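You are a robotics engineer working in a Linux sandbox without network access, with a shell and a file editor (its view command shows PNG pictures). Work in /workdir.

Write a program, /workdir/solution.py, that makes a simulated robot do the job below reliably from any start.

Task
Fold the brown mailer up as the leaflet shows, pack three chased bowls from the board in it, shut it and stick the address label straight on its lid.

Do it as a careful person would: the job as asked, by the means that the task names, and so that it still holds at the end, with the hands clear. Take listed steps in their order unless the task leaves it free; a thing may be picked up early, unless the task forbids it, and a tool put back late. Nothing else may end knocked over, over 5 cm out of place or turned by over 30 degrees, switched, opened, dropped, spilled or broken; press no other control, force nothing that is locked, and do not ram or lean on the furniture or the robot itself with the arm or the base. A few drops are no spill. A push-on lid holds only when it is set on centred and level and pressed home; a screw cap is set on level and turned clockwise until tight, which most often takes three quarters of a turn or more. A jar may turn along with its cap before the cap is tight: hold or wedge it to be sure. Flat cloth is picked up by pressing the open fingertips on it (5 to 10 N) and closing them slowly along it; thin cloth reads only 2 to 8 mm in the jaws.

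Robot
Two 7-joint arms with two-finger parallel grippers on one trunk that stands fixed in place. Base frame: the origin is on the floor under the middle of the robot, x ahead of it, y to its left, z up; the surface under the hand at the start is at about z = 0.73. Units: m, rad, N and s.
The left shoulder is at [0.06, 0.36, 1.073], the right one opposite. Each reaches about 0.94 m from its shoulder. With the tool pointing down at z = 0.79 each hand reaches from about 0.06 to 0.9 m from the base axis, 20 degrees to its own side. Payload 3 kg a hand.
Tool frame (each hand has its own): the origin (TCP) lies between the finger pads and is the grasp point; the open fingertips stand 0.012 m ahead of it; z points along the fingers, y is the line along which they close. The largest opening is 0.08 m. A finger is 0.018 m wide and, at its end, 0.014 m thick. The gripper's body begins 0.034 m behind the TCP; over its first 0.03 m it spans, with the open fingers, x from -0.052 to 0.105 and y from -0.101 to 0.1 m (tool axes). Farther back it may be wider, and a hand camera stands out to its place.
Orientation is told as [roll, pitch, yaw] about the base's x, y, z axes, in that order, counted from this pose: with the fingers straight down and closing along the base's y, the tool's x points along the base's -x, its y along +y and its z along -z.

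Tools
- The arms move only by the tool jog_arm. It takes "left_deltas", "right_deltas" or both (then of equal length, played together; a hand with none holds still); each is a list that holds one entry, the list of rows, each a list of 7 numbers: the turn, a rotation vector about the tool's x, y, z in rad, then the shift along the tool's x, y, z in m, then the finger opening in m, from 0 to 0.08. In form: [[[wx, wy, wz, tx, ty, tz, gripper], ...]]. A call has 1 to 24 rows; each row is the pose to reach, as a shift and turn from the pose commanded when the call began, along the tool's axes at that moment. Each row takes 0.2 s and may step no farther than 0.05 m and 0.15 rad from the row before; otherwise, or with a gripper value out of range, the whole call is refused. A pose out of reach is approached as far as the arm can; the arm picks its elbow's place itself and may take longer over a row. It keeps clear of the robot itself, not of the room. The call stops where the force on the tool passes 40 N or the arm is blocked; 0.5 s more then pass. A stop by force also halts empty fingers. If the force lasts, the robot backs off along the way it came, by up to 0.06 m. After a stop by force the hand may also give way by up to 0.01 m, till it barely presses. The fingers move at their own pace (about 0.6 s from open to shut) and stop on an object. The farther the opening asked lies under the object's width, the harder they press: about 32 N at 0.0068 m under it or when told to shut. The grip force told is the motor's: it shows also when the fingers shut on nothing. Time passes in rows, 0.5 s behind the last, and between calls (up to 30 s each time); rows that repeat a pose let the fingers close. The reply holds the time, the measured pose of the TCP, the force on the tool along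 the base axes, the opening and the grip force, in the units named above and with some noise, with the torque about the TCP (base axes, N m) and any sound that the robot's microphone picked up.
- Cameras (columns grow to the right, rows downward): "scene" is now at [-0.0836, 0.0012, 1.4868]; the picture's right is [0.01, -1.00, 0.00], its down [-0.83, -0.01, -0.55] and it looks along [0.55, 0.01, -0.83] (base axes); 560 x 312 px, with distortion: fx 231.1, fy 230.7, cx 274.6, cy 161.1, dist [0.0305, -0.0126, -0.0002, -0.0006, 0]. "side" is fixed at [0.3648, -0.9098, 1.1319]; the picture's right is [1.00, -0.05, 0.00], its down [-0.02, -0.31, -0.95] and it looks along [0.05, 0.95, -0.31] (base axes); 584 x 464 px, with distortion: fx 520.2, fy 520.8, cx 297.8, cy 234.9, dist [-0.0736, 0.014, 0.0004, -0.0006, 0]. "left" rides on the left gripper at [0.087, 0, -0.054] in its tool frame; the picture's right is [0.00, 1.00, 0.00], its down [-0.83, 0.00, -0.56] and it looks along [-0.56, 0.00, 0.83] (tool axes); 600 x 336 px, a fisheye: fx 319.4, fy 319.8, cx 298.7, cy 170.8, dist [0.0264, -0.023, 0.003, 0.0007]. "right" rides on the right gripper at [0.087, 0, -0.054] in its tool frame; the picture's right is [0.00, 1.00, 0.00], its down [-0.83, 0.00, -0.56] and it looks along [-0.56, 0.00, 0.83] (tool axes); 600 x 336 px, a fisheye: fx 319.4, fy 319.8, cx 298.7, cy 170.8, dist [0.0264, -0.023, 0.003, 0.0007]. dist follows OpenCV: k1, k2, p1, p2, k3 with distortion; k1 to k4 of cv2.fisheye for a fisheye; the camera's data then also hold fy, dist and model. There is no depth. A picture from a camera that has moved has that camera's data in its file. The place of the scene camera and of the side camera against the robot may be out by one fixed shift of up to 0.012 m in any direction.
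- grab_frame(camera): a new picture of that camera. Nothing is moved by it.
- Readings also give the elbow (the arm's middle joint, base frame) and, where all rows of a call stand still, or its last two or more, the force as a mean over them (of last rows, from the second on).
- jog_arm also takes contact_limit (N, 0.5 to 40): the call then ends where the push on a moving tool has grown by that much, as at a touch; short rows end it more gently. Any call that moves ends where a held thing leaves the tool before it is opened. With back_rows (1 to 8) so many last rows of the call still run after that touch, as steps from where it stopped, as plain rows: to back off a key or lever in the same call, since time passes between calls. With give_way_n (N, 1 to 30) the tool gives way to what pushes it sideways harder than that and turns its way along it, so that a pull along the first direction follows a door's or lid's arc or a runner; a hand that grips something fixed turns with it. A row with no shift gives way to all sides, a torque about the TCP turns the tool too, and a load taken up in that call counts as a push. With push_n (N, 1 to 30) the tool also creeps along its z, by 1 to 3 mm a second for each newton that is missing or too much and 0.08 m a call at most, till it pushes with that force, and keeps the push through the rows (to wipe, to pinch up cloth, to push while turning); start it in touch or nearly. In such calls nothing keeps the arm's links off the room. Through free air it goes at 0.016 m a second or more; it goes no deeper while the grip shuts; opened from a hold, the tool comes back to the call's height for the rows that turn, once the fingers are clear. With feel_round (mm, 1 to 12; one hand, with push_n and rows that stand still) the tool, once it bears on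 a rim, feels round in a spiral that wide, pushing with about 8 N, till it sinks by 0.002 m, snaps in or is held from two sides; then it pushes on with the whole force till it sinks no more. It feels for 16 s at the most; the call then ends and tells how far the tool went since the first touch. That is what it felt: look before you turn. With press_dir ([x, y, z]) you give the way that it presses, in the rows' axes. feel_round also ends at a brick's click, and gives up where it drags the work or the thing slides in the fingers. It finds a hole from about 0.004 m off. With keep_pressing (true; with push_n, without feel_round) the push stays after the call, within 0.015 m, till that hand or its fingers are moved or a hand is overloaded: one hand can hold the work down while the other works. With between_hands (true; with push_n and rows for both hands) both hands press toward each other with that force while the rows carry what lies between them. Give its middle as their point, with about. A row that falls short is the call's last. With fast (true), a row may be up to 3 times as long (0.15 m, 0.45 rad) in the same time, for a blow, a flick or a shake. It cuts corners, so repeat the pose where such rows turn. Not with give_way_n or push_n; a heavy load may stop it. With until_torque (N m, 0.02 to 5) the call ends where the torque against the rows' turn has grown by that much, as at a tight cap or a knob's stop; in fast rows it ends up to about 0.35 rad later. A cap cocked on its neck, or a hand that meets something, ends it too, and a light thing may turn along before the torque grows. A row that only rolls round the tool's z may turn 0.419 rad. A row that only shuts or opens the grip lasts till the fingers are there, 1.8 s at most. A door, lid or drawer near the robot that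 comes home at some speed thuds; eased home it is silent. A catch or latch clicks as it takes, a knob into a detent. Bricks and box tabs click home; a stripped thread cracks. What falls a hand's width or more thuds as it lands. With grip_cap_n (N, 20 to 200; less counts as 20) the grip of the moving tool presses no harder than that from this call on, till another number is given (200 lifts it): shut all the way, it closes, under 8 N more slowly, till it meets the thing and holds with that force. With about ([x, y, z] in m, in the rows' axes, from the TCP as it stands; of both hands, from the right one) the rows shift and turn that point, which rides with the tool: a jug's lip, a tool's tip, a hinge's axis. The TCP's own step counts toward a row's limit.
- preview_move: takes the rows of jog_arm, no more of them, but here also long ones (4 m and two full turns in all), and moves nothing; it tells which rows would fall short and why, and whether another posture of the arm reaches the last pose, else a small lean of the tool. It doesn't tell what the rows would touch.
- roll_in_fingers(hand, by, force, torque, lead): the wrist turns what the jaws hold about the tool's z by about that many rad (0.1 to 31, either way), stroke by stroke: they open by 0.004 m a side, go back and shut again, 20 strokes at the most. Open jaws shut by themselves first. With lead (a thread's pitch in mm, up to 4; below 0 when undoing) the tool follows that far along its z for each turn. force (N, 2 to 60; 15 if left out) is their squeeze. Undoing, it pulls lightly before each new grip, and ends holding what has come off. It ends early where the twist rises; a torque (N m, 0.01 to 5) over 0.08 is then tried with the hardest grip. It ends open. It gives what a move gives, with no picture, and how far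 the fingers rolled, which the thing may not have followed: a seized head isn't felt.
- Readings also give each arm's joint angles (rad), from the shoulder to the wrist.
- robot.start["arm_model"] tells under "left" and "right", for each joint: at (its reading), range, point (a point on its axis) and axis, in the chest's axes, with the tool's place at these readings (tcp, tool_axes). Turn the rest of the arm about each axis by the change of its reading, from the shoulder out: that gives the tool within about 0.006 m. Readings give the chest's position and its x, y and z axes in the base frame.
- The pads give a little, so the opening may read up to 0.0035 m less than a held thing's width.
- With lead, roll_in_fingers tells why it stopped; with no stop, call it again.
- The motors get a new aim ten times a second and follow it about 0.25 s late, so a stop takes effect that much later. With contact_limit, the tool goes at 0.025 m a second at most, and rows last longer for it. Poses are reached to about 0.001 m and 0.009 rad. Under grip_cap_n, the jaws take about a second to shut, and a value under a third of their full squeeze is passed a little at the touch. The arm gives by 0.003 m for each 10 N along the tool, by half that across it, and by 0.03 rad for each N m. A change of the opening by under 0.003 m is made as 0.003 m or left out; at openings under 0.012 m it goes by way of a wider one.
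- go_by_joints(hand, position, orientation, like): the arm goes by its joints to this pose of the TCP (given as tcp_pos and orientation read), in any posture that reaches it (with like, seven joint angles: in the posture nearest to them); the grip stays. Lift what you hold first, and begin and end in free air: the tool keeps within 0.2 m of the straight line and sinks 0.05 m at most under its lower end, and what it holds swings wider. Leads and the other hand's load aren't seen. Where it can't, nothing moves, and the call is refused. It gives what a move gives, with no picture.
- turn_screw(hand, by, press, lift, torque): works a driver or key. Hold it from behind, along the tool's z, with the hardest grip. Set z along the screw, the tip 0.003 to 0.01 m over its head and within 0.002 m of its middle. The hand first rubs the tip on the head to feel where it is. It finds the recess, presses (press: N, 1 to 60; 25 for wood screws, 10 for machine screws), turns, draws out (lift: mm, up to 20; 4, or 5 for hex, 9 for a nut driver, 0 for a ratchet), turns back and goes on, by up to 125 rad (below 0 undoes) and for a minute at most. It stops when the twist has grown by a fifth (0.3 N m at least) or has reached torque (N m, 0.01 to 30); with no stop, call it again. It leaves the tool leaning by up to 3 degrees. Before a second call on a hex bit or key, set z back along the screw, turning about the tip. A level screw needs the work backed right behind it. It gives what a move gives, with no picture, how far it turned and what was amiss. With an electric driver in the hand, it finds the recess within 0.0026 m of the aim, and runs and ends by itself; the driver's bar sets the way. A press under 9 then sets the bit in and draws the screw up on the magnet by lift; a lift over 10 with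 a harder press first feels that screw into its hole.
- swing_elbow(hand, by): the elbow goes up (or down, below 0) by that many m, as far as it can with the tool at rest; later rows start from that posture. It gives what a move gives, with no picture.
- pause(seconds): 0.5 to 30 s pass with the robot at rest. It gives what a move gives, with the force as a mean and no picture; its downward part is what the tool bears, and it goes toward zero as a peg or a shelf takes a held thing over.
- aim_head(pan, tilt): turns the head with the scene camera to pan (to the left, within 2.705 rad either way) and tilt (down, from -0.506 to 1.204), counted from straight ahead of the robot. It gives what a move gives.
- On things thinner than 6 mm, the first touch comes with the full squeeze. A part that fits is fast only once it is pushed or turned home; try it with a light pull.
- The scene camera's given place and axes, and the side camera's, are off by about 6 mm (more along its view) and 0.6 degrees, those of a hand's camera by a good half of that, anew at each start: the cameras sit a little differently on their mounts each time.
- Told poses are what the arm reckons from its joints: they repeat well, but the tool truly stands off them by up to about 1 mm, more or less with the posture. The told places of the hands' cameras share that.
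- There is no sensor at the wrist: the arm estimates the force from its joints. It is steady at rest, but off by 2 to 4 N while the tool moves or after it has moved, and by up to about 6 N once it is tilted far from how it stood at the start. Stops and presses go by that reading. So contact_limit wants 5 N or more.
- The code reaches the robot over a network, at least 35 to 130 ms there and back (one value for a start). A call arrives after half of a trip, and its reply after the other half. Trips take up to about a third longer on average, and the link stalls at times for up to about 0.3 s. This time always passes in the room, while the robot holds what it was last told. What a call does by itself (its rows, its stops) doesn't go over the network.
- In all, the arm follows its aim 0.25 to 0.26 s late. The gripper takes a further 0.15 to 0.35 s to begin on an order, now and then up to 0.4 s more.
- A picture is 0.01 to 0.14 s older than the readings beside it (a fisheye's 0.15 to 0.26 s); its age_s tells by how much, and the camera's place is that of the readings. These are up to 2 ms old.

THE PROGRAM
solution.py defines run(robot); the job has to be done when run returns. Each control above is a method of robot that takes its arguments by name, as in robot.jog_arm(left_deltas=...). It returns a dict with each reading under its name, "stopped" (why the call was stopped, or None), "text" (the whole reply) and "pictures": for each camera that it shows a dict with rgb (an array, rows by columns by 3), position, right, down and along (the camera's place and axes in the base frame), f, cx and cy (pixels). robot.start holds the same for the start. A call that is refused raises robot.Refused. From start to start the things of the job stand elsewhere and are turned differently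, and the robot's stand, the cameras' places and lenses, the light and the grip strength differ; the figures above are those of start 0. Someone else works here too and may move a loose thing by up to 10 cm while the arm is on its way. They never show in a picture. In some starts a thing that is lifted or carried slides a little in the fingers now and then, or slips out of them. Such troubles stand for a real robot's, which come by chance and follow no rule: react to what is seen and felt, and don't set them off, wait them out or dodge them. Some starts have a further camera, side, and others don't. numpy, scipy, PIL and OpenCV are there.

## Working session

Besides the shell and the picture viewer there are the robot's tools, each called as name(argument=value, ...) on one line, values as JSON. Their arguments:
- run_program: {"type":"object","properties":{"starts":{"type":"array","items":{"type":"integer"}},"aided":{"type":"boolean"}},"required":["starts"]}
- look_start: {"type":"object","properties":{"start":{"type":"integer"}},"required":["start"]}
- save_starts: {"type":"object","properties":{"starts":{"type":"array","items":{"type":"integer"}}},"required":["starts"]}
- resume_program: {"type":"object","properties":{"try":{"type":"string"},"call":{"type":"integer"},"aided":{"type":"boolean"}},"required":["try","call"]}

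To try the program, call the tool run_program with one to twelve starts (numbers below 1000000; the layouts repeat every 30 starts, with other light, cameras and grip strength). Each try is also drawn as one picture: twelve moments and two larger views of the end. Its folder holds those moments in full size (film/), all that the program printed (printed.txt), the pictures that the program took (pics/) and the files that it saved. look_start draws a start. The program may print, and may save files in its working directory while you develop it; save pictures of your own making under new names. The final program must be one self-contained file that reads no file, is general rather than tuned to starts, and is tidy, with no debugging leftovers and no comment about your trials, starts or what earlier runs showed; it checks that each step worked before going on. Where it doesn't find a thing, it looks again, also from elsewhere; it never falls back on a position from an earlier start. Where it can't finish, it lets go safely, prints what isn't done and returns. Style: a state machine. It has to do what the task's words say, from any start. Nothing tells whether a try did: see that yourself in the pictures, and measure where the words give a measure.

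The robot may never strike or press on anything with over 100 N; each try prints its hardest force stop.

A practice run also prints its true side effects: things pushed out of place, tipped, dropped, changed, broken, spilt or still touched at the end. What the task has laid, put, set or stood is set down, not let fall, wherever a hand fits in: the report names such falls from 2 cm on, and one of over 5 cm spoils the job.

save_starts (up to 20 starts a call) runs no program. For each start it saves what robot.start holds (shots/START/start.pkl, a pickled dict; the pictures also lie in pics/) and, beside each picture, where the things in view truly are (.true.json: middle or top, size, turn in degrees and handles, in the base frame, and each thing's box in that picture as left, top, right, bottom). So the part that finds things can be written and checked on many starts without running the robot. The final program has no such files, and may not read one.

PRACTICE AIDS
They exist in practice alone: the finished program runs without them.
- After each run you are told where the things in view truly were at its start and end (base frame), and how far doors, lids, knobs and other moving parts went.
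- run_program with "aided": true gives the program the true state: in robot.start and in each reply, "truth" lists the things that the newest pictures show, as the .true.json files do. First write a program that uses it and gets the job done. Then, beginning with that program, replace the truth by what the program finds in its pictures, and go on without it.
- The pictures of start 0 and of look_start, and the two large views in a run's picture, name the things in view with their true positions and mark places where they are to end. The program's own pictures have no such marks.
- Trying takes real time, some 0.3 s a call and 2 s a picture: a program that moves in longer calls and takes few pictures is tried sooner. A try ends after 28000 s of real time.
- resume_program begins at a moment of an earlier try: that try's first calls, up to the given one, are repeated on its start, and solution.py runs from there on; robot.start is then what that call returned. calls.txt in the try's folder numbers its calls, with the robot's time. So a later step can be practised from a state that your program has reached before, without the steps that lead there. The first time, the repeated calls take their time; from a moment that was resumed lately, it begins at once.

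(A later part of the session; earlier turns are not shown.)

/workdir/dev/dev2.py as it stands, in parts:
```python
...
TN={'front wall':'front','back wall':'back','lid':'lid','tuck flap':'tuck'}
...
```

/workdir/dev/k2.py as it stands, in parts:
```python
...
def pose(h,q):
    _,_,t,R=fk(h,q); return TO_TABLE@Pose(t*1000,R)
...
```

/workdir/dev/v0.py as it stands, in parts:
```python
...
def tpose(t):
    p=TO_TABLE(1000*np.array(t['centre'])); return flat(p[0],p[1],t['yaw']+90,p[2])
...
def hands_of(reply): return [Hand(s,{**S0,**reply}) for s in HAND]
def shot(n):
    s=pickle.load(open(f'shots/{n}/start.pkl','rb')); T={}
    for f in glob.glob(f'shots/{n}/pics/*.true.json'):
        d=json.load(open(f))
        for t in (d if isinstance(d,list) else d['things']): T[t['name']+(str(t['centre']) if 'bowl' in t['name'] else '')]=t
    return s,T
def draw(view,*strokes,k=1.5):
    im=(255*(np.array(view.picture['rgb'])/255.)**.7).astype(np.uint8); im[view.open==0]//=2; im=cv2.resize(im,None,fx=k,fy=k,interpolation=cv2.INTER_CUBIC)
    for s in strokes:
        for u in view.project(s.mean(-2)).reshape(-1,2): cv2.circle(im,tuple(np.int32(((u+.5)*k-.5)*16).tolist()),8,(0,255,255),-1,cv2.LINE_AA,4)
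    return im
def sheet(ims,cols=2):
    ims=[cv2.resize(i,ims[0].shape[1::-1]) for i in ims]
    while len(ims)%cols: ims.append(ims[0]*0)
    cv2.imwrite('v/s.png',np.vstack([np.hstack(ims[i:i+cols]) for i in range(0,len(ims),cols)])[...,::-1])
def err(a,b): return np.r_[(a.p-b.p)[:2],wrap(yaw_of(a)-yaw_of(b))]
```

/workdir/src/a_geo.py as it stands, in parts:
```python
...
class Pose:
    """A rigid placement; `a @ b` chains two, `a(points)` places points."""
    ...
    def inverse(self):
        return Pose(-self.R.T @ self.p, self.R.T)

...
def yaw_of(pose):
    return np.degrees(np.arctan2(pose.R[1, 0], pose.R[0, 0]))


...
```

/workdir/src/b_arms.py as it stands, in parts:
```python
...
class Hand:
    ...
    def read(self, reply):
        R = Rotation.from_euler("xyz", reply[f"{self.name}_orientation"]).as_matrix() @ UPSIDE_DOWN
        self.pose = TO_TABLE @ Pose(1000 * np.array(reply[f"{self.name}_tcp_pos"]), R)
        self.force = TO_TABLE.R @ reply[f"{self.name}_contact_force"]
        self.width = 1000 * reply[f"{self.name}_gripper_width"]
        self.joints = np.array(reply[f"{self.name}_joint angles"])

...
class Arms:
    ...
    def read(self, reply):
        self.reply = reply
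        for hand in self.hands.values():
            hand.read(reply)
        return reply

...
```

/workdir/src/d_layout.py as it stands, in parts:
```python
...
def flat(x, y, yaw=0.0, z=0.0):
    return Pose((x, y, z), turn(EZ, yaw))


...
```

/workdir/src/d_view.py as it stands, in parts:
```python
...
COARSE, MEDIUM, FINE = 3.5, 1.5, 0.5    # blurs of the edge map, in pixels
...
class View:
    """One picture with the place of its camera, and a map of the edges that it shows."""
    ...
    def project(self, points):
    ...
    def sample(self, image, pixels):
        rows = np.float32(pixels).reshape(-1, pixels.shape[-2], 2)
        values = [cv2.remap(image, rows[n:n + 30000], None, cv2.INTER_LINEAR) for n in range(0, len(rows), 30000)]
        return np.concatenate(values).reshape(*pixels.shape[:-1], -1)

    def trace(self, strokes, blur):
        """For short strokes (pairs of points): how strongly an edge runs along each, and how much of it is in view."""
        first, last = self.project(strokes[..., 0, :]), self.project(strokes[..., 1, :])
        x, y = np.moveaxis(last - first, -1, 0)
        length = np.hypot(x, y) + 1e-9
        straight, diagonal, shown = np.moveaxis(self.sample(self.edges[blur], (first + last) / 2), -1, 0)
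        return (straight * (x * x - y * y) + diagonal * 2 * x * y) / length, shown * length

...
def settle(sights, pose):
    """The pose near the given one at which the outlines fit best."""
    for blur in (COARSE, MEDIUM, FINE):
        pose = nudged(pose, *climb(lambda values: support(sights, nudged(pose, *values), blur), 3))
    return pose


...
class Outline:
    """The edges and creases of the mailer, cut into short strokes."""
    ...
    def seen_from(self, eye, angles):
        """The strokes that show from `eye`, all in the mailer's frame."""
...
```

```bash
cd /workdir; cat src/d_view.py; for f in dev/mk2 dev/dev2.py dev/truth.py dev/v0.py dev/v1.py dev/r1.py dev/r2.py dev/show.py; do echo "### $f"; cat $f; done
```

```text
# ---------------------------------------------------------------- pictures

COARSE, MEDIUM, FINE = 3.5, 1.5, 0.5    # blurs of the edge map, in pixels
FAINT_EDGE = 0.025                      # change of log brightness per pixel
MISSING_EDGE = 0.3                      # what a pixel of outline costs where the picture shows no edge


class View:
    """One picture with the place of its camera, and a map of the edges that it shows."""

    def __init__(self, camera, picture, mount, hands):
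        self.camera, self.picture = camera, picture
        axes = np.column_stack([picture[axis] for axis in ("right", "down", "along")])
        self.told = TO_TABLE @ Pose(1000 * np.array(picture["position"]), axes)
        self.pose = self.told @ mount
        self.colours = cv2.GaussianBlur(np.log(np.float32(picture["rgb"]) + 12), (0, 0), 0.7)
        dx, dy = (cv2.Sobel(self.colours, -1, *order, scale=1 / 8) for order in ((1, 0), (0, 1)))
        xx, xy, yy = (dx * dx).sum(2), (dx * dy).sum(2), (dy * dy).sum(2)
        energy = cv2.GaussianBlur(xx + yy, (0, 0), 2) + FAINT_EDGE ** 2
        self.open = self.unblocked(hands)
        edges = np.dstack([(yy - xx) / energy, -2 * xy / energy, np.ones_like(xx)]) * self.open[..., None]
        self.edges = {blur: cv2.GaussianBlur(edges, (0, 0), blur) for blur in (COARSE, MEDIUM, FINE)}

    def unblocked(self, hands):
        """The part of the picture that the grippers leave open."""
        mask = np.ones(self.colours.shape[:2], np.uint8)
        corners = np.array(list(np.ndindex(3, 3, 3))) / 2
        for hand in hands:
            for low, high in hand_boxes(hand.width)[:6 if hand.name == self.camera else None]:
                points = hand.pose(low - 2 + corners * (high - low + 4))
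                points = points[self.pose.inverse()(points)[:, 2] > 5]
                if len(points):
                    cv2.fillConvexPoly(mask, cv2.convexHull(np.int32(self.project(points))), 0)
        return np.float32(cv2.erode(mask, np.ones((7, 7))))

    def project(self, points):
        local, lens = self.pose.inverse()(points), self.picture["dist"]
        x, y, z = local[..., 0], local[..., 1], local[..., 2]
        if self.picture["model"] == "fisheye":
            radius = np.hypot(x, y) + 1e-9
            angle = np.minimum(np.arctan2(radius, z), 1.4)
            scale = angle * np.polyval([*lens[::-1], 1], angle ** 2) / radius
            x, y = x * scale, y * scale
        else:
            x, y = (np.clip(value / np.maximum(z, 1), -2, 2) for value in (x, y))
            r2 = np.minimum(x * x + y * y, 3)
            scale = np.polyval([lens[4], lens[1], lens[0], 1], r2)
            x, y = (x * scale + 2 * lens[2] * x * y + lens[3] * (r2 + 2 * x * x),
                    y * scale + 2 * lens[3] * x * y + lens[2] * (r2 + 2 * y * y))
        return np.stack([self.picture["f"] * x + self.picture["cx"], self.picture["fy"] * y + self.picture["cy"]], -1)

    def sample(self, image, pixels):
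        rows = np.float32(pixels).reshape(-1, pixels.shape[-2], 2)
        values = [cv2.remap(image, rows[n:n + 30000], None, cv2.INTER_LINEAR) for n in range(0, len(rows), 30000)]
        return np.concatenate(values).reshape(*pixels.shape[:-1], -1)

    def trace(self, strokes, blur):
        """For short strokes (pairs of points): how strongly an edge runs along each, and how much of it is in view."""
        first, last = self.project(strokes[..., 0, :]), self.project(strokes[..., 1, :])
        x, y = np.moveaxis(last - first, -1, 0)
        length = np.hypot(x, y) + 1e-9
        straight, diagonal, shown = np.moveaxis(self.sample(self.edges[blur], (first + last) / 2), -1, 0)
        return (straight * (x * x - y * y) + diagonal * 2 * x * y) / length, shown * length

    def support(self, strokes, blur):
        """How well the picture bears an outline out, in pixels of edge."""
        if not strokes.size:
            return np.zeros(strokes.shape[:-3])
        edge, length = self.trace(strokes, blur)
        return (edge - MISSING_EDGE * length).sum(-1)


def strokes_of(outline, spacing):
    points, directions = along(outline, spacing)
    return points[:, None] + directions[:, None] * [[-spacing / 2], [spacing / 2]]


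def circle(radius):
    return np.array([(radius * cos(angle), radius * sin(angle), 0) for angle in range(0, 360, 10)])


def climb(score, count):
    """The nearest peak of a smooth function of `count` values, starting from zero."""
    def descent(values):
        slope = [(score(values - step) - score(values + step)) / 0.5 for step in 0.25 * np.eye(count)]
        return -score(values), np.array(slope)

    return optimize.minimize(descent, np.zeros(count), jac=True, method="L-BFGS-B",
                             options={"maxiter": 10 + 2 * count, "maxls": 6, "ftol": 1e-5}).x


def nudged(pose, x, y, yaw):
    return flat(pose.p[0] + x, pose.p[1] + y, yaw_of(pose) + yaw, pose.p[2])


def support(sights, pose, blur):
    """Sums up how well outlines, each paired with a view, fit at this pose."""
    return sum(view.support(pose(strokes), blur) for view, strokes in sights)


def settle(sights, pose):
    """The pose near the given one at which the outlines fit best."""
    for blur in (COARSE, MEDIUM, FINE):
        pose = nudged(pose, *climb(lambda values: support(sights, nudged(pose, *values), blur), 3))
    return pose


def search(sights, pose, reach, turns, spacing, count=4, blur=COARSE):
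    """The `count` best poses, far enough apart, within `reach` (x, y) of the given one and turned by one of `turns`."""
    axes = [np.arange(-size, size + 1, spacing) for size in reach]
    shifts = np.stack(np.meshgrid(*axes, 0, indexing="ij"), -1).reshape(-1, 3)
    sparse = [(view, strokes[::len(strokes) // 100 + 1]) for view, strokes in sights]
    scores = np.array([sum(view.support(nudged(pose, 0, 0, yaw)(strokes) + shifts[:, None, None], blur)
                           for view, strokes in sparse) for yaw in turns])
    found = []
    for _ in range(count):
        row, column = np.unravel_index(scores.argmax(), scores.shape)
        found.append(nudged(pose, *shifts[column, :2], turns[row]))
        scores[:, np.linalg.norm(shifts - shifts[column], axis=1) < 2.5 * spacing] = -np.inf
    return found


class Outline:
    """The edges and creases of the mailer, cut into short strokes."""

    SPACING, CORNER = 6.0, vec(-230, -130)

    def __init__(self):
        self.chart = np.full((430, 460), -1, np.int32)
        for number, panel in enumerate(PANELS.values()):
            cv2.fillPoly(self.chart, [np.int32(16 * (panel[3][:, :2] - self.CORNER))], number, shift=4)
        pieces = []
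        for number, (_, crease, axis, outline) in enumerate(PANELS.values()):
            for point, direction in zip(*along(outline, self.SPACING)):
                outward = np.cross(direction, EZ)
                outward *= 1 if self.panel_at(point - 3 * outward) == number else -1
                beyond = self.panel_at(point + 2 * outward)
                child = beyond if beyond >= 0 and list(PANELS.values())[beyond][0] == list(PANELS)[number] else -1
                if not number or np.linalg.norm(np.cross(point - crease, axis)) > 0.1:
                    pieces.append((number, child, point, direction, outward))
        self.panel, self.child, self.points, self.directions, self.outward = map(np.array, zip(*pieces))

    def panel_at(self, points):
        column, row = np.moveaxis(np.int32(np.clip(points[..., :2] - self.CORNER + 0.5, 0, (459, 429))), -1, 0)
        return self.chart[row, column]

    def seen_from(self, eye, angles):
        """The strokes that show from `eye`, all in the mailer's frame."""
        poses = fold(angles).values()
        turns, shifts = np.array([pose.R for pose in poses]), np.array([pose.p for pose in poses])
        points, directions, outward = (np.einsum("nij,nj->ni", turns[self.panel], values)
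                                       for values in (self.points, self.directions, self.outward))
        points += shifts[self.panel]
        normal, next_normal = turns[self.panel, :, 2], turns[self.child, :, 2]
        facing, next_facing, edge_on = (((eye - points) * way).sum(1)[:, None] > 0 for way in (normal, next_normal, outward))
        bend = (normal * next_normal).sum(1)
        corner = (normal + next_normal) / np.maximum(1 + bend, 0.8)[:, None] * np.where(facing & next_facing, 1, -0.6)
        points += MID * np.where(self.child[:, None] < 0, normal * np.where(facing, 1, -1) * ~edge_on, corner)
        local, eyes = (points - shifts[:, None]) @ turns, (eye - shifts[:, None]) @ turns
        share = (local[..., 2] - MID) / (local[..., 2] - eyes[..., 2] + 1e-9)
        crossed = self.panel_at(local + share[..., None] * (eyes - local)) == np.arange(len(turns))[:, None]
        hidden = (crossed & (share * np.linalg.norm(eye - points, axis=1) > 2.5) & (share < 1)).any(0)
        shown = ~hidden & ((self.child < 0) | (bend < 0.9))
        return points[shown, None] + directions[shown, None] * [[-self.SPACING / 2], [self.SPACING / 2]]
### dev/mk2
#!/bin/bash
cd /workdir; cat src/a_geo.py src/b_arms.py src/c_moves.py src/d_layout.py dev/dev2.py dev/truth.py src/e_job.py $(for f in "$@"; do echo dev/$f; done) > solution.py; python3 -c "import ast;ast.parse(open('solution.py').read())"
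### dev/dev2.py

# ---- dev helpers
import pickle
np.set_printoptions(precision=1,suppress=True,linewidth=200)
def short(n): return ''.join(w[0] for w in n[13:].split()).upper() if 'lid'!=n[13:] else 'LID'
TN={'front wall':'front','back wall':'back','lid':'lid','tuck flap':'tuck'}
for _s in HAND.values():
    TN.update({f'{_s} front ear':f'{_s} front ear',f'{_s} back ear':f'{_s} back ear',f'{_s} outer wall':f'{_s} outer',f'{_s} wall top':f'{_s} top',f'{_s} inner wall':f'{_s} inner',f'{_s} lid wing':f'{_s} wing'})
PRESET={}; LOG=[]
def reach(side,T):
    d=T.inverse()((side*360,60,343))+(0,0,207); return np.hypot(np.hypot(d[0],d[1])-88,d[2])
START=[None]
def fk(h,q,S=None):
    S=S or START[0]
    m=S['arm_model'][h]; R=np.eye(3); t=np.array(S['chest position'],float); P=[];A=[]
    for p,a,q0,qq in zip(m['point'],m['axis'],m['at'],q):
        p=np.array(p);a=np.array(a)/np.linalg.norm(a); P.append(R@p+t); A.append(R@a)
        r=Rotation.from_rotvec(a*(qq-q0)).as_matrix(); t=t+R@(p-r@p); R=R@r
    return np.array(P),np.array(A),R@np.array(m['tcp'])+t,R@np.array(m['tool_axes']).T
def caps(h,q):
    P,A,tcp,R=fk(h,q); W=P[5]; f=-A[4] if A[4]@(W-P[3])<0 else A[4]; n=A[5]*(-1 if h=='left' else 1); z=R[:,2]
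    c7=tcp-0.207*z
    return {'fork':(W+.085*n,W+.085*n-.13*f,.043),'fore':(W-.26*f,W-.17*f+.03*n,.055),'l6':(W-.01*n,W+.04*n,.048),'l6b':(W,c7,.045),'l7':(c7-.04*z,c7+.09*z,.045),'elbow':(P[3]-.06*A[3],P[3]+.06*A[3],.06)}
def segd(a,b,c,d):
    s=np.linspace(0,1,12)[:,None]; p=a+s*(b-a); u=d-c; t=np.clip((p-c)@u/(u@u),0,1)[:,None]; return np.linalg.norm(p-c-t*u,axis=1).min()
def gap(ql,qr):
    L,R=caps('left',ql),caps('right',qr)
    return min((round(1000*(segd(a,b,c,d)-r-s)),i,j) for i,(a,b,r) in L.items() for j,(c,d,s) in R.items())
DRY=False
import sys
def where():
    f=sys._getframe(); o=[]
    while f:
        if isinstance(f.f_locals.get('self'),Job) and f.f_code.co_name not in('run','<lambda>'): o.append(f'{f.f_code.co_name}:{f.f_lineno-f.f_code.co_firstlineno}'); job=f.f_locals['self']
        f=f.f_back
    return '<'.join(o[:2])
Arms0=Arms
class Arms(Arms0):
    def __init__(s,robot):
        START[0]=robot.start; super().__init__(robot)
    def read(s,r):
        super().read(r)
        if DRY: return r
        LOG.append({**{k:v for k,v in r.items() if k not in ('pictures','truth')},'where':where(),'aim':{k:(s[k].aim.p,s[k].aim.R) for k in HAND}}); pickle.dump(LOG,open('log.pkl','wb'))
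        g=gap(r['left_joint angles'],r['right_joint angles'])
        if g[0]<15: print('   gap',g,f"t={r['time']:.0f}",where())
        for l in s.reply['text'].split('\n'):
            if l and not l.startswith(('time','left_','right_','chest','head','left joints allow','right joints allow','stops so far')): print('   !!',l[:130],f"t={r['time']:.0f}",where())
        return r
    def sh(s,tag,*sides):
        o=f'[{tag}] t={s.reply["time"]:.0f}'
        for k in sides:
            h=s[k]; o+=f' {h.name[0]} tip={h.pose((0,0,TIP))} e={h.pose.p-h.aim.p} F={h.force} w={h.width:.1f}'
        print(o)
### dev/truth.py

# ---- dev: the scene from the truth
EDGES={(-1,546):416.5}
def tpose(t):
    p=TO_TABLE(1000*np.array(t['centre'])); return flat(p[0],p[1],t['yaw']+90,p[2])
class Scene(Layout):
    def __init__(s,arms):
        super().__init__(); s.arms=arms; s.robot=arms.robot; s.n=0; s.truth={}; s.note(s.robot.start)
    def note(s,r):
        o=[]
        for t in r.get('truth') or []:
            s.truth[t['name']]=t; n=t['name']
            if 'now' in t and n.startswith('brown'):
                k=TN[n[13:]]
                if abs(t['now']-s.angles[k])>2.5 or (k in('front','back','lid') and t['now']>1): o.append(short(n)+'=%.0f'%t['now'])
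                s.angles[k]=t['now']
            elif n=='brown mailer':
                B=tpose(t); B.p[2]=0; d=s.box.inverse()@B; s.box=B; o.append(f"M={B.p[0]:.0f},{B.p[1]:.0f},y{yaw_of(B):.0f} d={d.p[0]:.0f},{d.p[1]:.0f},{yaw_of(d):.0f}"+(f" t{t['tilt']}" if t['tilt'] else ''))
            elif n=='board': s.board=tpose(t)
            elif n=='address label' and not s.surveyed: s.label=tpose(t); s.feeder=s.label@Pose((0,43,0))
            elif n=='address label':
                q=s.box.inverse()@tpose(t); o.append(f"L={q.p} y{yaw_of(q):.1f} t{t.get('tilt')}")
            elif n=='chased bowl':
                p=tpose(t).p
                d=[np.linalg.norm(p-b) for b in s.bowls]
                if len(s.bowls)<3 and (not d or min(d)>20): s.bowls.append(p)
                else: s.moved_bowl(p,p)
        return o
    def grab(s,*cams):
        o=[]; s.n+=1
        for c in cams:
            before=(s.box,dict(s.angles))
            g=s.robot.grab_frame(camera=c); o+=[x for x in s.note(g) if not (x.startswith('M=') and any(y.startswith('M=') for y in o)) and x not in o]
            if not DRY: pickle.dump({'picture':g['pictures'][c],'truth':g.get('truth'),'reply':{k:v for k,v in s.arms.reply.items() if k not in('pictures','truth')},'expected':(before[0].p,before[0].R,before[1])},open(f'p{s.n:02d}_{c}.pkl','wb'))
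        if not DRY: print(f'   <{s.n} t={s.arms.reply["time"]:.0f}>',' '.join(o))
    def find_blank(s): s.arms.read(s.robot.aim_head(pan=0,tilt=0.9)); s.grab('scene')
    def remember(s,*sides): s.grab(*[HAND[k] for k in sides])
    def take_stock(s):
        s.edge=s.robot.edge if DRY else EDGES.get((round(s.box.p[0]),round(s.box.p[1])),s.box.p[1]-130); s.surveyed=True
    def follow(s,*sides): s.grab(*[HAND[k] for k in sides])
    def find_bowl(s,side,p):
        s.grab(HAND[side]); return min(s.bowls,key=lambda b:np.linalg.norm(b-p))
    def find_label(s,side): s.grab(HAND[side])
### dev/v0.py
import sys,pickle,json,glob,os,time
os.chdir('/workdir')
for f in 'src/a_geo.py src/b_arms.py src/c_moves.py src/d_layout.py src/d_view.py src/d_scene.py dev/dev2.py'.split():
    if os.path.exists(f): exec(compile(open(f).read(),f,'exec'))
def tpose(t):
    p=TO_TABLE(1000*np.array(t['centre'])); return flat(p[0],p[1],t['yaw']+90,p[2])
S0=pickle.load(open('shots/0/start.pkl','rb'))
def hands_of(reply): return [Hand(s,{**S0,**reply}) for s in HAND]
def shot(n):
    s=pickle.load(open(f'shots/{n}/start.pkl','rb')); T={}
    for f in glob.glob(f'shots/{n}/pics/*.true.json'):
        d=json.load(open(f))
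        for t in (d if isinstance(d,list) else d['things']): T[t['name']+(str(t['centre']) if 'bowl' in t['name'] else '')]=t
    return s,T
def draw(view,*strokes,k=1.5):
    im=(255*(np.array(view.picture['rgb'])/255.)**.7).astype(np.uint8); im[view.open==0]//=2; im=cv2.resize(im,None,fx=k,fy=k,interpolation=cv2.INTER_CUBIC)
    for s in strokes:
        for u in view.project(s.mean(-2)).reshape(-1,2): cv2.circle(im,tuple(np.int32(((u+.5)*k-.5)*16).tolist()),8,(0,255,255),-1,cv2.LINE_AA,4)
    return im
def sheet(ims,cols=2):
    ims=[cv2.resize(i,ims[0].shape[1::-1]) for i in ims]
    while len(ims)%cols: ims.append(ims[0]*0)
    cv2.imwrite('v/s.png',np.vstack([np.hstack(ims[i:i+cols]) for i in range(0,len(ims),cols)])[...,::-1])
def err(a,b): return np.r_[(a.p-b.p)[:2],wrap(yaw_of(a)-yaw_of(b))]
### dev/v1.py
exec(open('/workdir/dev/v0.py').read())
O=Outline(); print(len(O.panel),(O.child>=0).sum())
def q(view,st):
    e,l=view.trace(st,FINE); return e.sum()/l.sum()
for n in range(30):
    s,T=shot(n); t=time.time(); v=View('scene',s['pictures']['scene'],Pose(),hands_of(s))
    st=O.seen_from(vec(0,-500,750),{}); sights=[(v,st)]
    c=[settle(sights,p) for p in search(sights,flat(0,520),(200,230),np.arange(-180,180,6),12,3,MEDIUM)]
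    sc=[support(sights,p,FINE) for p in c]; B=c[np.argmax(sc)]
    o=f"{n} M{err(B,tpose(T['brown mailer'])).round()} {np.sort(sc)[::-1].round()} q{q(v,B(st)):.2f}"
    for name,half,c0,reach in (('address label',LABEL,flat(320,520,0,75),(170,260)),('board',BOARD,flat(-350,520,0,10),(170,260))):
        sg=[(v,strokes_of(rectangle(half),8))]
        c=[settle(sg,p) for p in search(sg,c0,reach,np.arange(-90,90,10 if half is LABEL else 6),6 if half is LABEL else 8,4,MEDIUM)]
        sc=[support(sg,p,FINE) for p in c]; P=c[np.argmax(sc)]
        o+=f" {name[0]}{err(P,tpose(T[name])).round() if name in T else P.p.round()} {np.sort(sc)[:-3:-1].round()}"
    print(o,f'{time.time()-t:.0f}s',flush=True)
### dev/r1.py
def resumed(robot,**angles):
    job=Job(robot); sc=job.scene; sc.angles.update({**BOXED,**angles}); sc.edge=416.5
    sc.grab('left','right'); sc.surveyed=True
    return job,sc
def run(robot):
    job,sc=resumed(robot)
    job.shut(); job.stick_label()
### dev/r2.py
def resumed(robot,**angles):
    job=Job(robot); sc=job.scene; sc.angles.update({**BOXED,**angles}); sc.edge=416.5
    sc.grab('left','right'); sc.surveyed=True
    return job,sc
def tell(job,tag):
    g=job.arms.robot.grab_frame(camera='scene'); job.scene.note(g); h=job.arms[RIGHT]
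    print(tag,f"t={job.arms.reply['time']:.0f}",{short(t['name']):t['now'] for t in g['truth'] if 'now' in t and short(t['name']) in('LID','BW','FW','TF')},job.box.p,job.box.inverse()(h.pose((0,0,TIP))),h.force,'w%.0f'%h.width)
def run(robot):
    job,sc=resumed(robot); A=job.arms
    job.fold_tuck(); job.fold_wing(LEFT); job.fold_wing(RIGHT); print(sc.angles['tuck'])
    job.bend_lid()
    w=job.work
    def work(*a,**k):
        B=sc.box; w(*a,**k); tell(job,where()); sc.box=B
    job.work=work; job.look=lambda *a: tell(job,'end')
    job.shut(); job.work=w; job.rest(RIGHT,LEFT)
    R=attitude(RIGHT,0); B=job.box
    job.go({RIGHT:[0,B@place((60,-85,100),R),B@place((60,-85,40),R)]},20)
    job.work({RIGHT:[B@place((60,-65,40),R)]},3); tell(job,'pushed')
    job.go({RIGHT:[B@place((60,-80,40),R),B@place((60,-80,100),R)]},20); tell(job,'left')
### dev/show.py
import sys,pickle,numpy as np,cv2
run=sys.argv[1]; ims=[]
for t in sys.argv[2:]:
    d=pickle.load(open(f'/workdir/runs/{run}/{t}.pkl','rb')); im=np.array(d['picture']['rgb'])
    im=(255*(im/255.)**0.7).astype(np.uint8)
    im=cv2.resize(im,(600,336)); cv2.putText(im,t,(4,14),0,.5,(255,255,0),1); ims.append(im)
    tr={x['name'][13:]:x['now'] for x in d['truth'] or [] if 'now' in x}; print(t,tr)
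if len(ims)%2: ims.append(ims[0]*0)
cv2.imwrite('/workdir/v/s.png',np.vstack([np.hstack(ims[i:i+2]) for i in range(0,len(ims),2)])[...,::-1])
```

```bash
cd /workdir; ls runs/058_start19/*.pkl | xargs -n1 basename | tr '\n' ' '; echo; python3 dev/show.py 058_start19 p01_scene p02_left p02_right p03_left p03_right p04_left p04_right p05_left >/dev/null; cat runs/058_start19/printed.txt | cut -c1-170 | head -60
```

```text
log.pkl p01_scene.pkl p02_left.pkl p02_right.pkl p03_left.pkl p03_right.pkl p04_left.pkl p04_right.pkl p05_left.pkl p05_right.pkl p06_left.pkl p06_right.pkl p07_left.pkl p07_right.pkl p08_left.pkl p08_right.pkl p09_left.pkl p09_right.pkl p10_left.pkl p10_right.pkl p11_left.pkl p12_left.pkl p13_left.pkl p14_left.pkl p14_right.pkl p15_right.pkl p16_right.pkl p17_left.pkl p17_right.pkl p18_left.pkl p19_left.pkl p20_left.pkl p21_left.pkl p22_left.pkl p23_left.pkl p24_left.pkl p24_right.pkl p25_left.pkl p25_right.pkl p26_left.pkl p26_right.pkl p27_left.pkl p27_right.pkl 
find the things, try 1
   <1 t=1> M=-1,546,y0 d=0,0,0
   <2 t=3> M=-1,546,y0 d=0,0,0
   <3 t=6> M=-1,546,y0 d=0,0,0
   <4 t=10> M=-1,546,y0 d=0,0,0
fold the front wall up, try 1
   <5 t=24> M=0,505,y0 d=0,8,0
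   <6 t=65> M=0,531,y-3 d=0,26,-3 RFE=-8 LFE=-8 FW=84
   <7 t=92> M=-1,530,y-3 d=-1,-1,-0 RFE=-37 LFE=-37 FW=95
fold the back wall up, try 1
   <8 t=133> M=1,499,y-1 d=1,-1,-1 FW=94
   <9 t=167> M=-2,503,y2 d=-3,4,3 FW=94
   <10 t=207> M=-1,501,y2 d=1,-2,-0 LID=1
fold the left side, try 1
   <11 t=219> M=2,500,y0 d=-1,0,0 FW=94 RBE=-12 BW=85 LID=1
   <12 t=283> M=3,504,y0 d=1,4,0 FW=92 RBE=-9 BW=77
   <13 t=294> M=4,504,y0 d=1,0,0 LID=4 BW=90 FW=92 LBE=85
   !! heard: click, click t=330 roll_side:33<fold_side:15
   <14 t=346> M=4,504,y0 d=0,0,0 LID=2
fold the right side, try 1
   <15 t=357> M=-53,500,y0 d=-1,0,0 FW=91 BW=91 LID=1
   <16 t=420> M=-54,500,y0 d=-1,0,0 FW=90 BW=88 LID=1 RFE=87
   !! stopped in row 2 (right hand): the held thing left the tool; the commanded pose is now the measured one t=441 roll_side:22<fold_side:15
   !! stopped in row 2 (right hand): the held thing left the tool; the commanded pose is now the measured one t=444 roll_side:22<fold_side:15
   !! heard: click, click t=446 roll_side:22<fold_side:15
   <17 t=479> M=-4,502,y1 d=-4,2,1
pack the bowls, try 1
   <18 t=485> M=-4,502,y1 d=0,0,0
   <19 t=504> M=-3,505,y1 d=1,3,0
   <20 t=509> M=-3,505,y1 d=0,0,0
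   <21 t=529> M=-3,506,y1 d=0,1,0
   <22 t=534> M=-3,506,y1 d=0,0,0 RIW=87
   <23 t=551> M=-3,506,y1 d=0,0,0
fold the tuck flap, try 1
   <24 t=600> M=-4,506,y1 d=-1,0,0
fold the left wing, try 1
   <25 t=636> M=-4,507,y1 d=0,1,0
fold the right wing, try 1
   <26 t=672> M=-4,508,y1 d=0,1,0
shut the lid, try 1
   !! stopped in row 4 (right hand): the force on the tool passed its limit at 43 N (the readings are from after the stop); the commande t=684 shut:5
   <27 t=699> M=-6,524,y2 d=-2,16,1 TF=70
fold the tuck flap, try 2
Could not fold the tuck flap: the side wall is not in the fingers
Traceback (most recent call last):
  File "solution.py", line 1245, in run
    Job(robot).run()
    ~~~~~~~~~~~~~~^^
  File "solution.py", line 776, in run
    action()
    ~~~~~~^^
  File "solution.py", line 1170, in fold_tuck
    self.hold_wall(RIGHT)
    ~~~~~~~~~~~~~~^^^^^^^
  File "solution.py", line 886, in hold_wall
    raise Failed("the side wall is not in the fingers")
```

View /workdir/v/s.png

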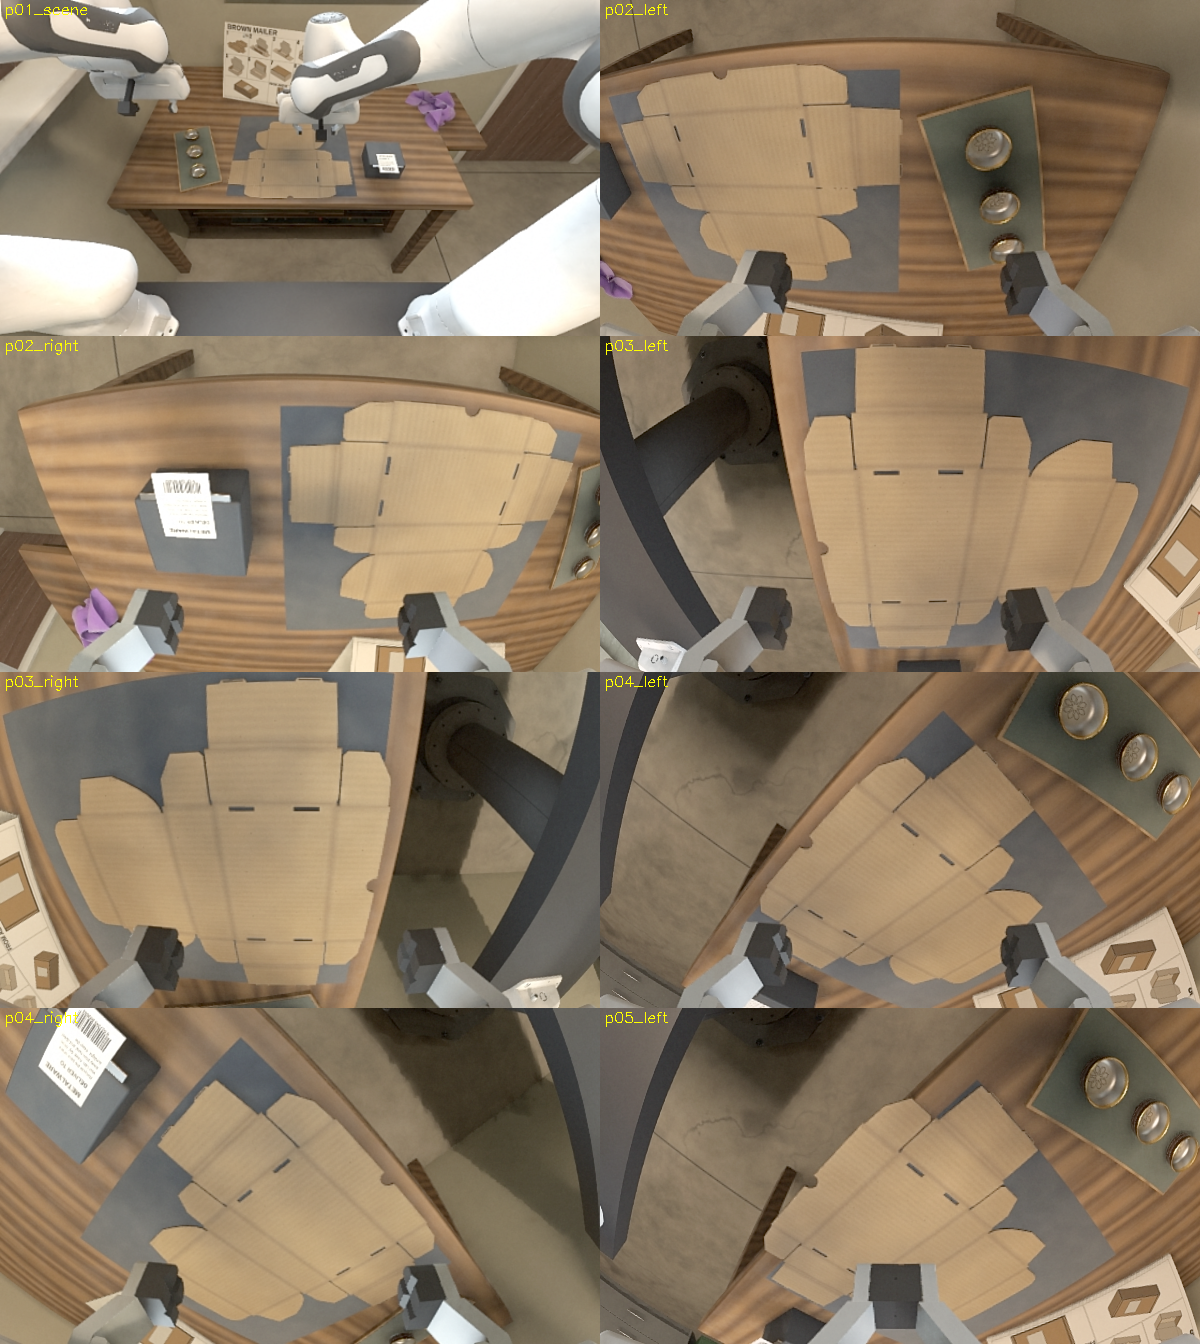

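```bash
cd /workdir; cat > dev/v2.py <<'EOF'
exec(open('/workdir/dev/v0.py').read())
O=Outline()
def load(run,tag,mount=Pose()):
    d=pickle.load(open(f'runs/{run}/{tag}.pkl','rb')); cam=tag.split('_')[1]
    return View(cam,d['picture'],mount,hands_of(d['reply'])),d
def truth_of(ds,angles):
    B=None; a=dict(angles)
    for d in ds:
        for t in d['truth'] or []:
            if t['name']=='brown mailer': B=tpose(t); B.p[2]=0
            elif 'now' in t and t['name'].startswith('brown'): a[TN[t['name'][13:]]]=t['now']
    return B,a
if __name__=='__main__' and len(sys.argv)>1:
    run=sys.argv[1]; ims=[]
    for tag in sys.argv[2:]:
        v,d=load(run,tag); B,a=truth_of([d],d['expected'][2])
        t=time.time(); st=O.seen_from(B.inverse()(v.pose.p),a); t1=time.time()-t
        P=settle([(v,st)],B); e,l=v.trace(P(st),FINE)
        print(tag,err(P,B),f'{e.sum():.0f}/{l.sum():.0f} {t1*1000:.1f}ms {time.time()-t:.2f}s')
        ims.append(draw(v,P(st),k=1.3))
    sheet(ims)
EOF
python3 dev/v2.py 058_start19 p07_left p10_right p12_left p14_right p17_left p23_left p26_left p26_right
```

```text
p07_left [-0.4 -1.6 -0.3] 830/1305 1.5ms 0.10s
p10_right [ 2.9  3.9 -0.9] 1143/1348 1.4ms 0.09s
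p12_left [-0.7 -1.7 -0.2] 648/1325 1.3ms 0.06s
p14_right [ 1.9  4.8 -1.1] 966/1203 1.3ms 0.08s
p17_left [-0.7 -1.   0.1] 873/1061 1.4ms 0.05s
p23_left [-3.2 -1.1 -0.3] 938/1303 1.3ms 0.08s
p26_left [-1.8 -2.5  1.4] 924/1129 1.4ms 0.09s
p26_right [ 4.   3.7 -0.4] 1250/1189 1.5ms 0.07s
```

View /workdir/v/s.png

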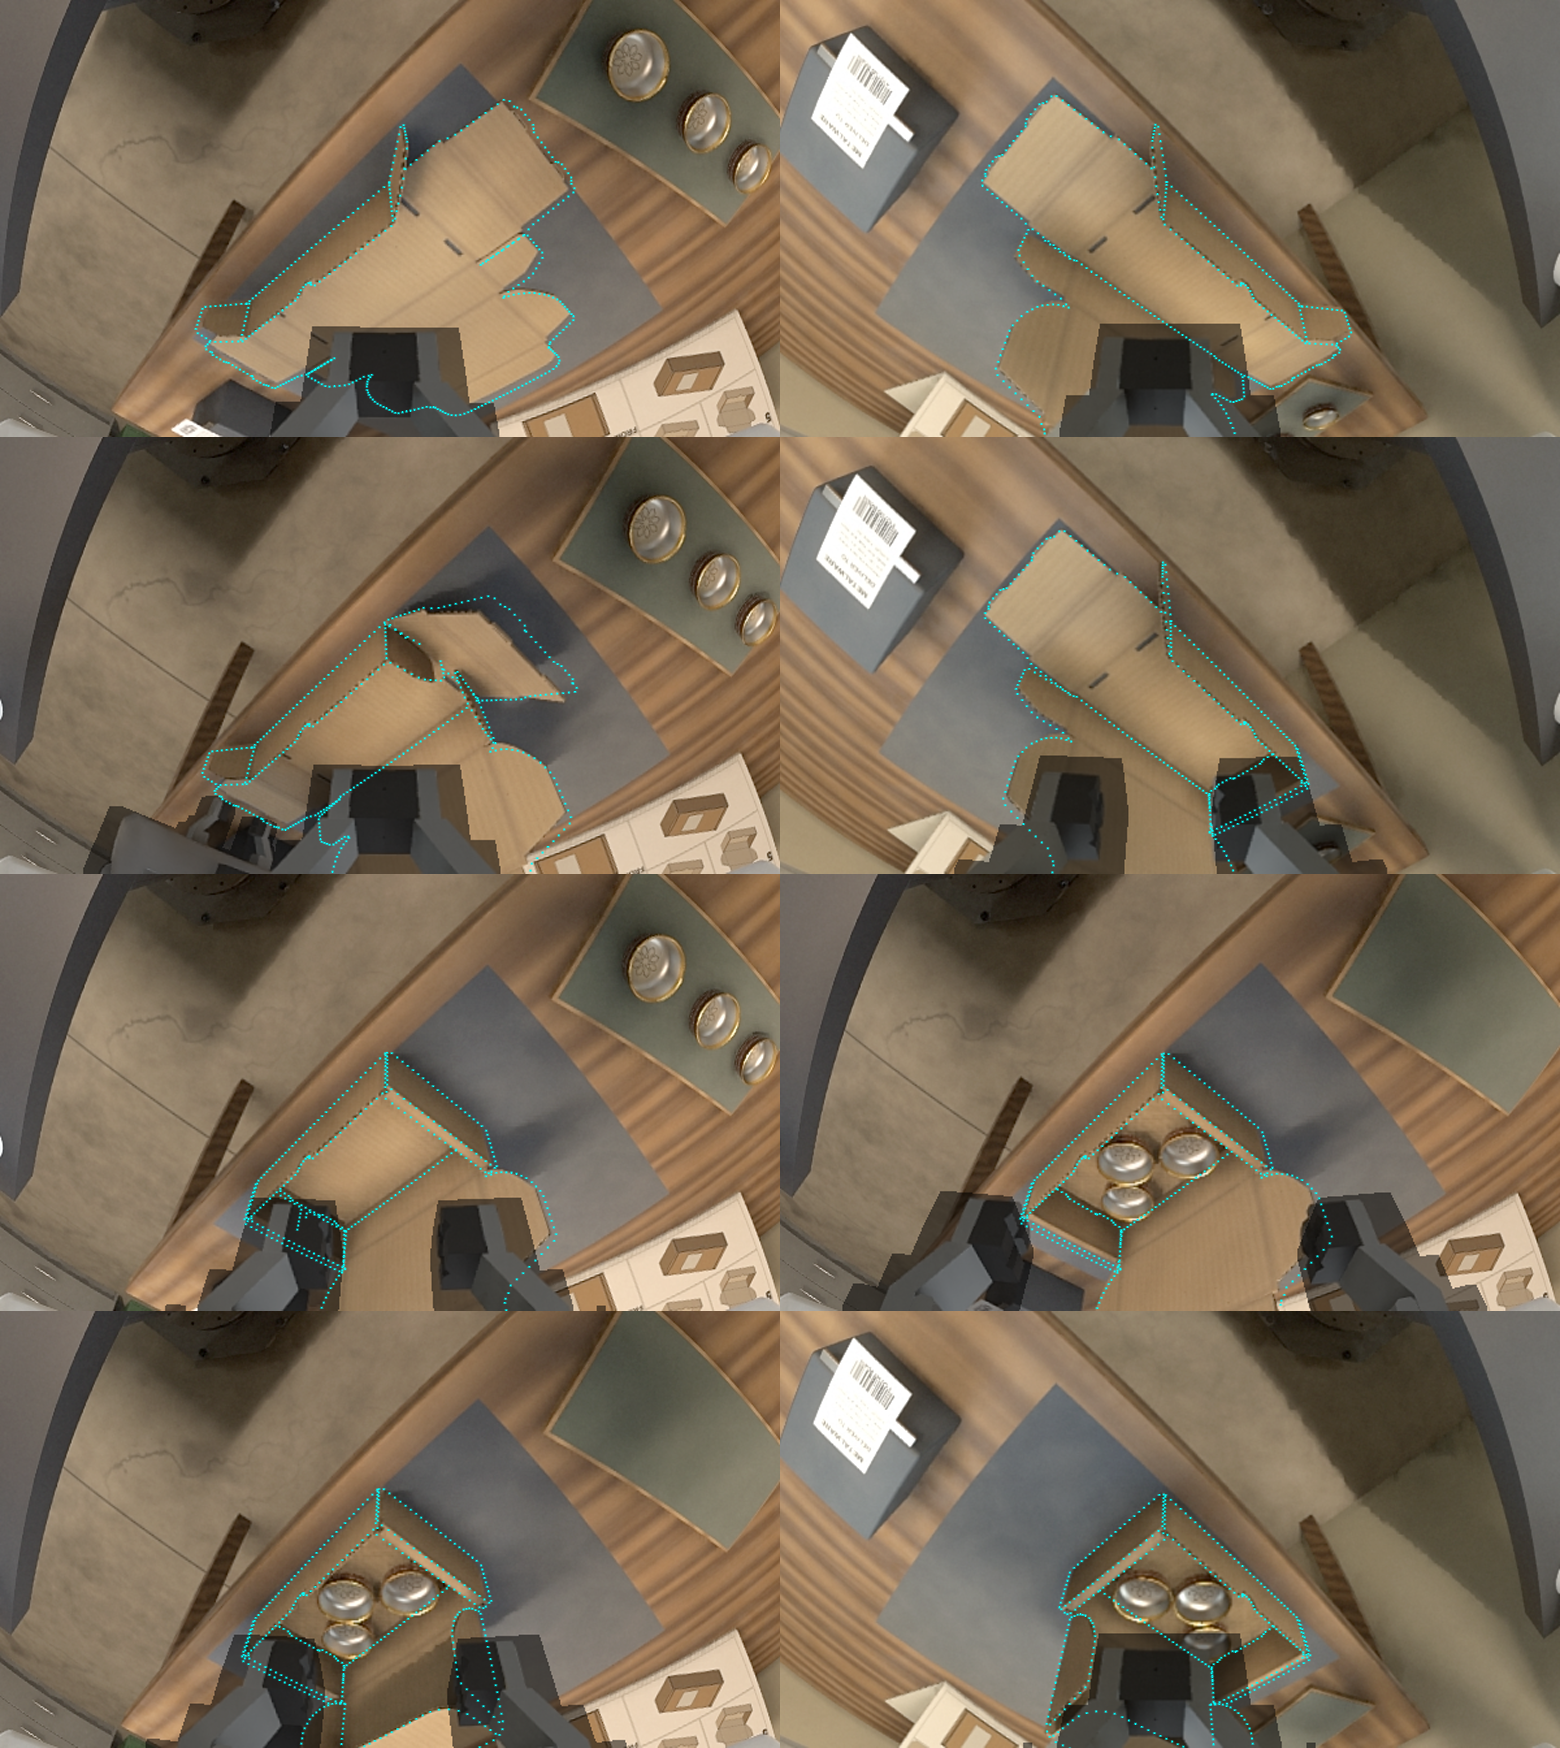

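```bash
cd /workdir; python3 - <<'EOF'
exec(open('/workdir/dev/v0.py').read())
# bowls on the board, colours of things relative to the card
for n in range(0,30,2):
    s,T=shot(n); v=View('scene',s['pictures']['scene'],Pose(),hands_of(s))
    B=tpose(T['board']); M=tpose(T['brown mailer']); L=tpose(T['address label'])
    bw=[B.inverse()(tpose(t).p)[:2].round() for k,t in T.items() if 'bowl' in k]
    def col(P,half):
        g=np.stack(np.meshgrid(np.linspace(-half[0],half[0],12),np.linspace(-half[1],half[1],12),0),-1).reshape(1,-1,3)
        return np.median(v.sample(v.colours,v.project(P(g)))[0],0)
    c=col(M,(80,45)); f=lambda x: '[%.2f rg%.2f gb%.2f]'%(x[1],x[0]-x[1],x[1]-x[2])
    print(n,'y%.0f'%yaw_of(B),*bw,'card',f(c),'board',f(col(B,(55,135))-c),'label',f(col(L,(22,32))-c),'wood',f(col(flat(470,L.p[1]),(15,100))-c))
print(T['board'],T['address label'],[k for k in T if 'brown' not in k])
EOF
```

```text
0 y15 [ 1. 95.] [0. 0.] [ -0. -94.] card [4.50 rg0.29 gb0.36] board [-0.55 rg-0.24 gb-0.12] label [0.46 rg-0.20 gb-0.28] wood [-0.42 rg-0.02 gb-0.15]
2 y-10 [0. 0.] [-1. 95.] [  0. -94.] card [4.92 rg0.23 gb0.29] board [-0.60 rg-0.18 gb-0.12] label [0.49 rg-0.18 gb-0.26] wood [-0.35 rg0.06 gb-0.01]Traceback (most recent call last):
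  File "<stdin>", line 5, in <module>
KeyError: 'board'
```

```bash
cd /workdir; python3 - <<'EOF'
exec(open('/workdir/dev/v0.py').read())
for n in range(1,30,2):
    s,T=shot(n); v=View('scene',s['pictures']['scene'],Pose(),hands_of(s))
    if 'board' not in T or 'address label' not in T: print(n,[k for k in T if 'brown' not in k]); continue
    B=tpose(T['board']); M=tpose(T['brown mailer']); L=tpose(T['address label'])
    bw=[B.inverse()(tpose(t).p)[:2].round() for k,t in T.items() if 'bowl' in k]
    def col(P,half):
        g=np.stack(np.meshgrid(np.linspace(-half[0],half[0],12),np.linspace(-half[1],half[1],12),0),-1).reshape(1,-1,3)
        return np.median(v.sample(v.colours,v.project(P(g)))[0],0)
    c=col(M,(80,45)); f=lambda x: '[%.2f rg%.2f gb%.2f]'%(x[1],x[0]-x[1],x[1]-x[2])
    print(n,'y%.0f'%yaw_of(B),*bw,'card',f(c),'board',f(col(B,(55,135))-c),'label',f(col(L,(22,32))-c))
print([k for k in T if 'brown' not in k])
exec(open('/workdir/dev/v2.py').read().split("if __name__")[0])
for tag in 'p02_left','p02_right','p03_left','p03_right':
    v,d=load('058_start19',tag); c=col(flat(-1,546),(80,45))
    print(tag,f(c),*[n+f(col(P,h)-c) for n,P,h in (('wood',flat(0,425),(200,5)),('wood2',flat(-230 if 'left' in tag else 230,520),(15,60)),('floor',flat(0,340),(100,30)),('mat',flat(-160 if 'left' in tag else 160,740),(15,30)))])
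EOF
```

```text
1 y10 [ 1. 95.] [ -1. -95.] [0. 0.] card [5.19 rg0.16 gb0.24] board [-0.76 rg-0.20 gb-0.14] label [0.32 rg-0.17 gb-0.24]
3 y13 [ -0. -94.] [ 0. 95.] [0. 0.] card [5.01 rg0.12 gb0.23] board [-0.36 rg-0.17 gb-0.10] label [0.41 rg-0.16 gb-0.26]
5 y2 [  1. -95.] [0. 0.] [ 0. 95.] card [4.78 rg0.22 gb0.26] board [-0.48 rg-0.22 gb-0.15] label [0.60 rg-0.18 gb-0.24]
7 y1 [ -1. -95.] [0. 0.] [-0. 95.] card [4.81 rg0.25 gb0.32] board [-0.52 rg-0.17 gb-0.13] label [0.43 rg-0.19 gb-0.27]
9 ['chased bowl[0.603, 0.317, 0.751]', 'chased bowl[0.789, 0.279, 0.751]', 'chased bowl[0.696, 0.298, 0.751]', 'address label']
11 ['chased bowl[0.593, 0.42, 0.751]', 'chased bowl[0.499, 0.407, 0.751]', 'chased bowl[0.404, 0.395, 0.751]', 'address label']
13 y8 [ 0. 95.] [0. 0.] [ -0. -95.] card [4.52 rg0.31 gb0.35] board [-0.50 rg-0.18 gb-0.13] label [0.55 rg-0.17 gb-0.26]
15 y25 [ 0. 95.] [  1. -95.] [0. 0.] card [4.66 rg0.24 gb0.34] board [-0.57 rg-0.21 gb-0.12] label [0.34 rg-0.18 gb-0.27]
17 ['chased bowl[0.594, 0.413, 0.751]', 'chased bowl[0.502, 0.392, 0.751]', 'chased bowl[0.409, 0.37, 0.751]', 'address label', 'label feeder']
19 y19 [0. 0.] [  1. -96.] [-0. 95.] card [4.69 rg0.19 gb0.30] board [-0.29 rg-0.16 gb-0.05] label [0.67 rg-0.17 gb-0.25]
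21 ['chased bowl[0.662, 0.46, 0.751]', 'chased bowl[0.755, 0.482, 0.751]', 'chased bowl[0.847, 0.503, 0.751]', 'address label']
23 y-11 [ 1. 96.] [0. 0.] [  0. -95.] card [4.62 rg0.13 gb0.23] board [-0.67 rg-0.14 gb-0.09] label [0.59 rg-0.15 gb-0.24]
25 ['chased bowl[0.642, 0.38, 0.751]', 'chased bowl[0.47, 0.301, 0.751]', 'chased bowl[0.556, 0.34, 0.751]', 'address label', 'label feeder']
27 ['chased bowl[0.589, 0.278, 0.751]', 'chased bowl[0.501, 0.315, 0.751]', 'chased bowl[0.413, 0.351, 0.751]', 'address label', 'label feeder']
29 y-26 [0. 0.] [ -1. -96.] [ 0. 95.] card [4.79 rg0.22 gb0.32] board [-0.64 rg-0.21 gb-0.16] label [0.59 rg-0.19 gb-0.27]
['chased bowl[0.51, 0.353, 0.751]', 'chased bowl[0.424, 0.396, 0.751]', 'chased bowl[0.595, 0.311, 0.751]', 'address label', 'board']Traceback (most recent call last):
  File "<stdin>", line 16, in <module>
TypeError: 'str' object is not callable
```

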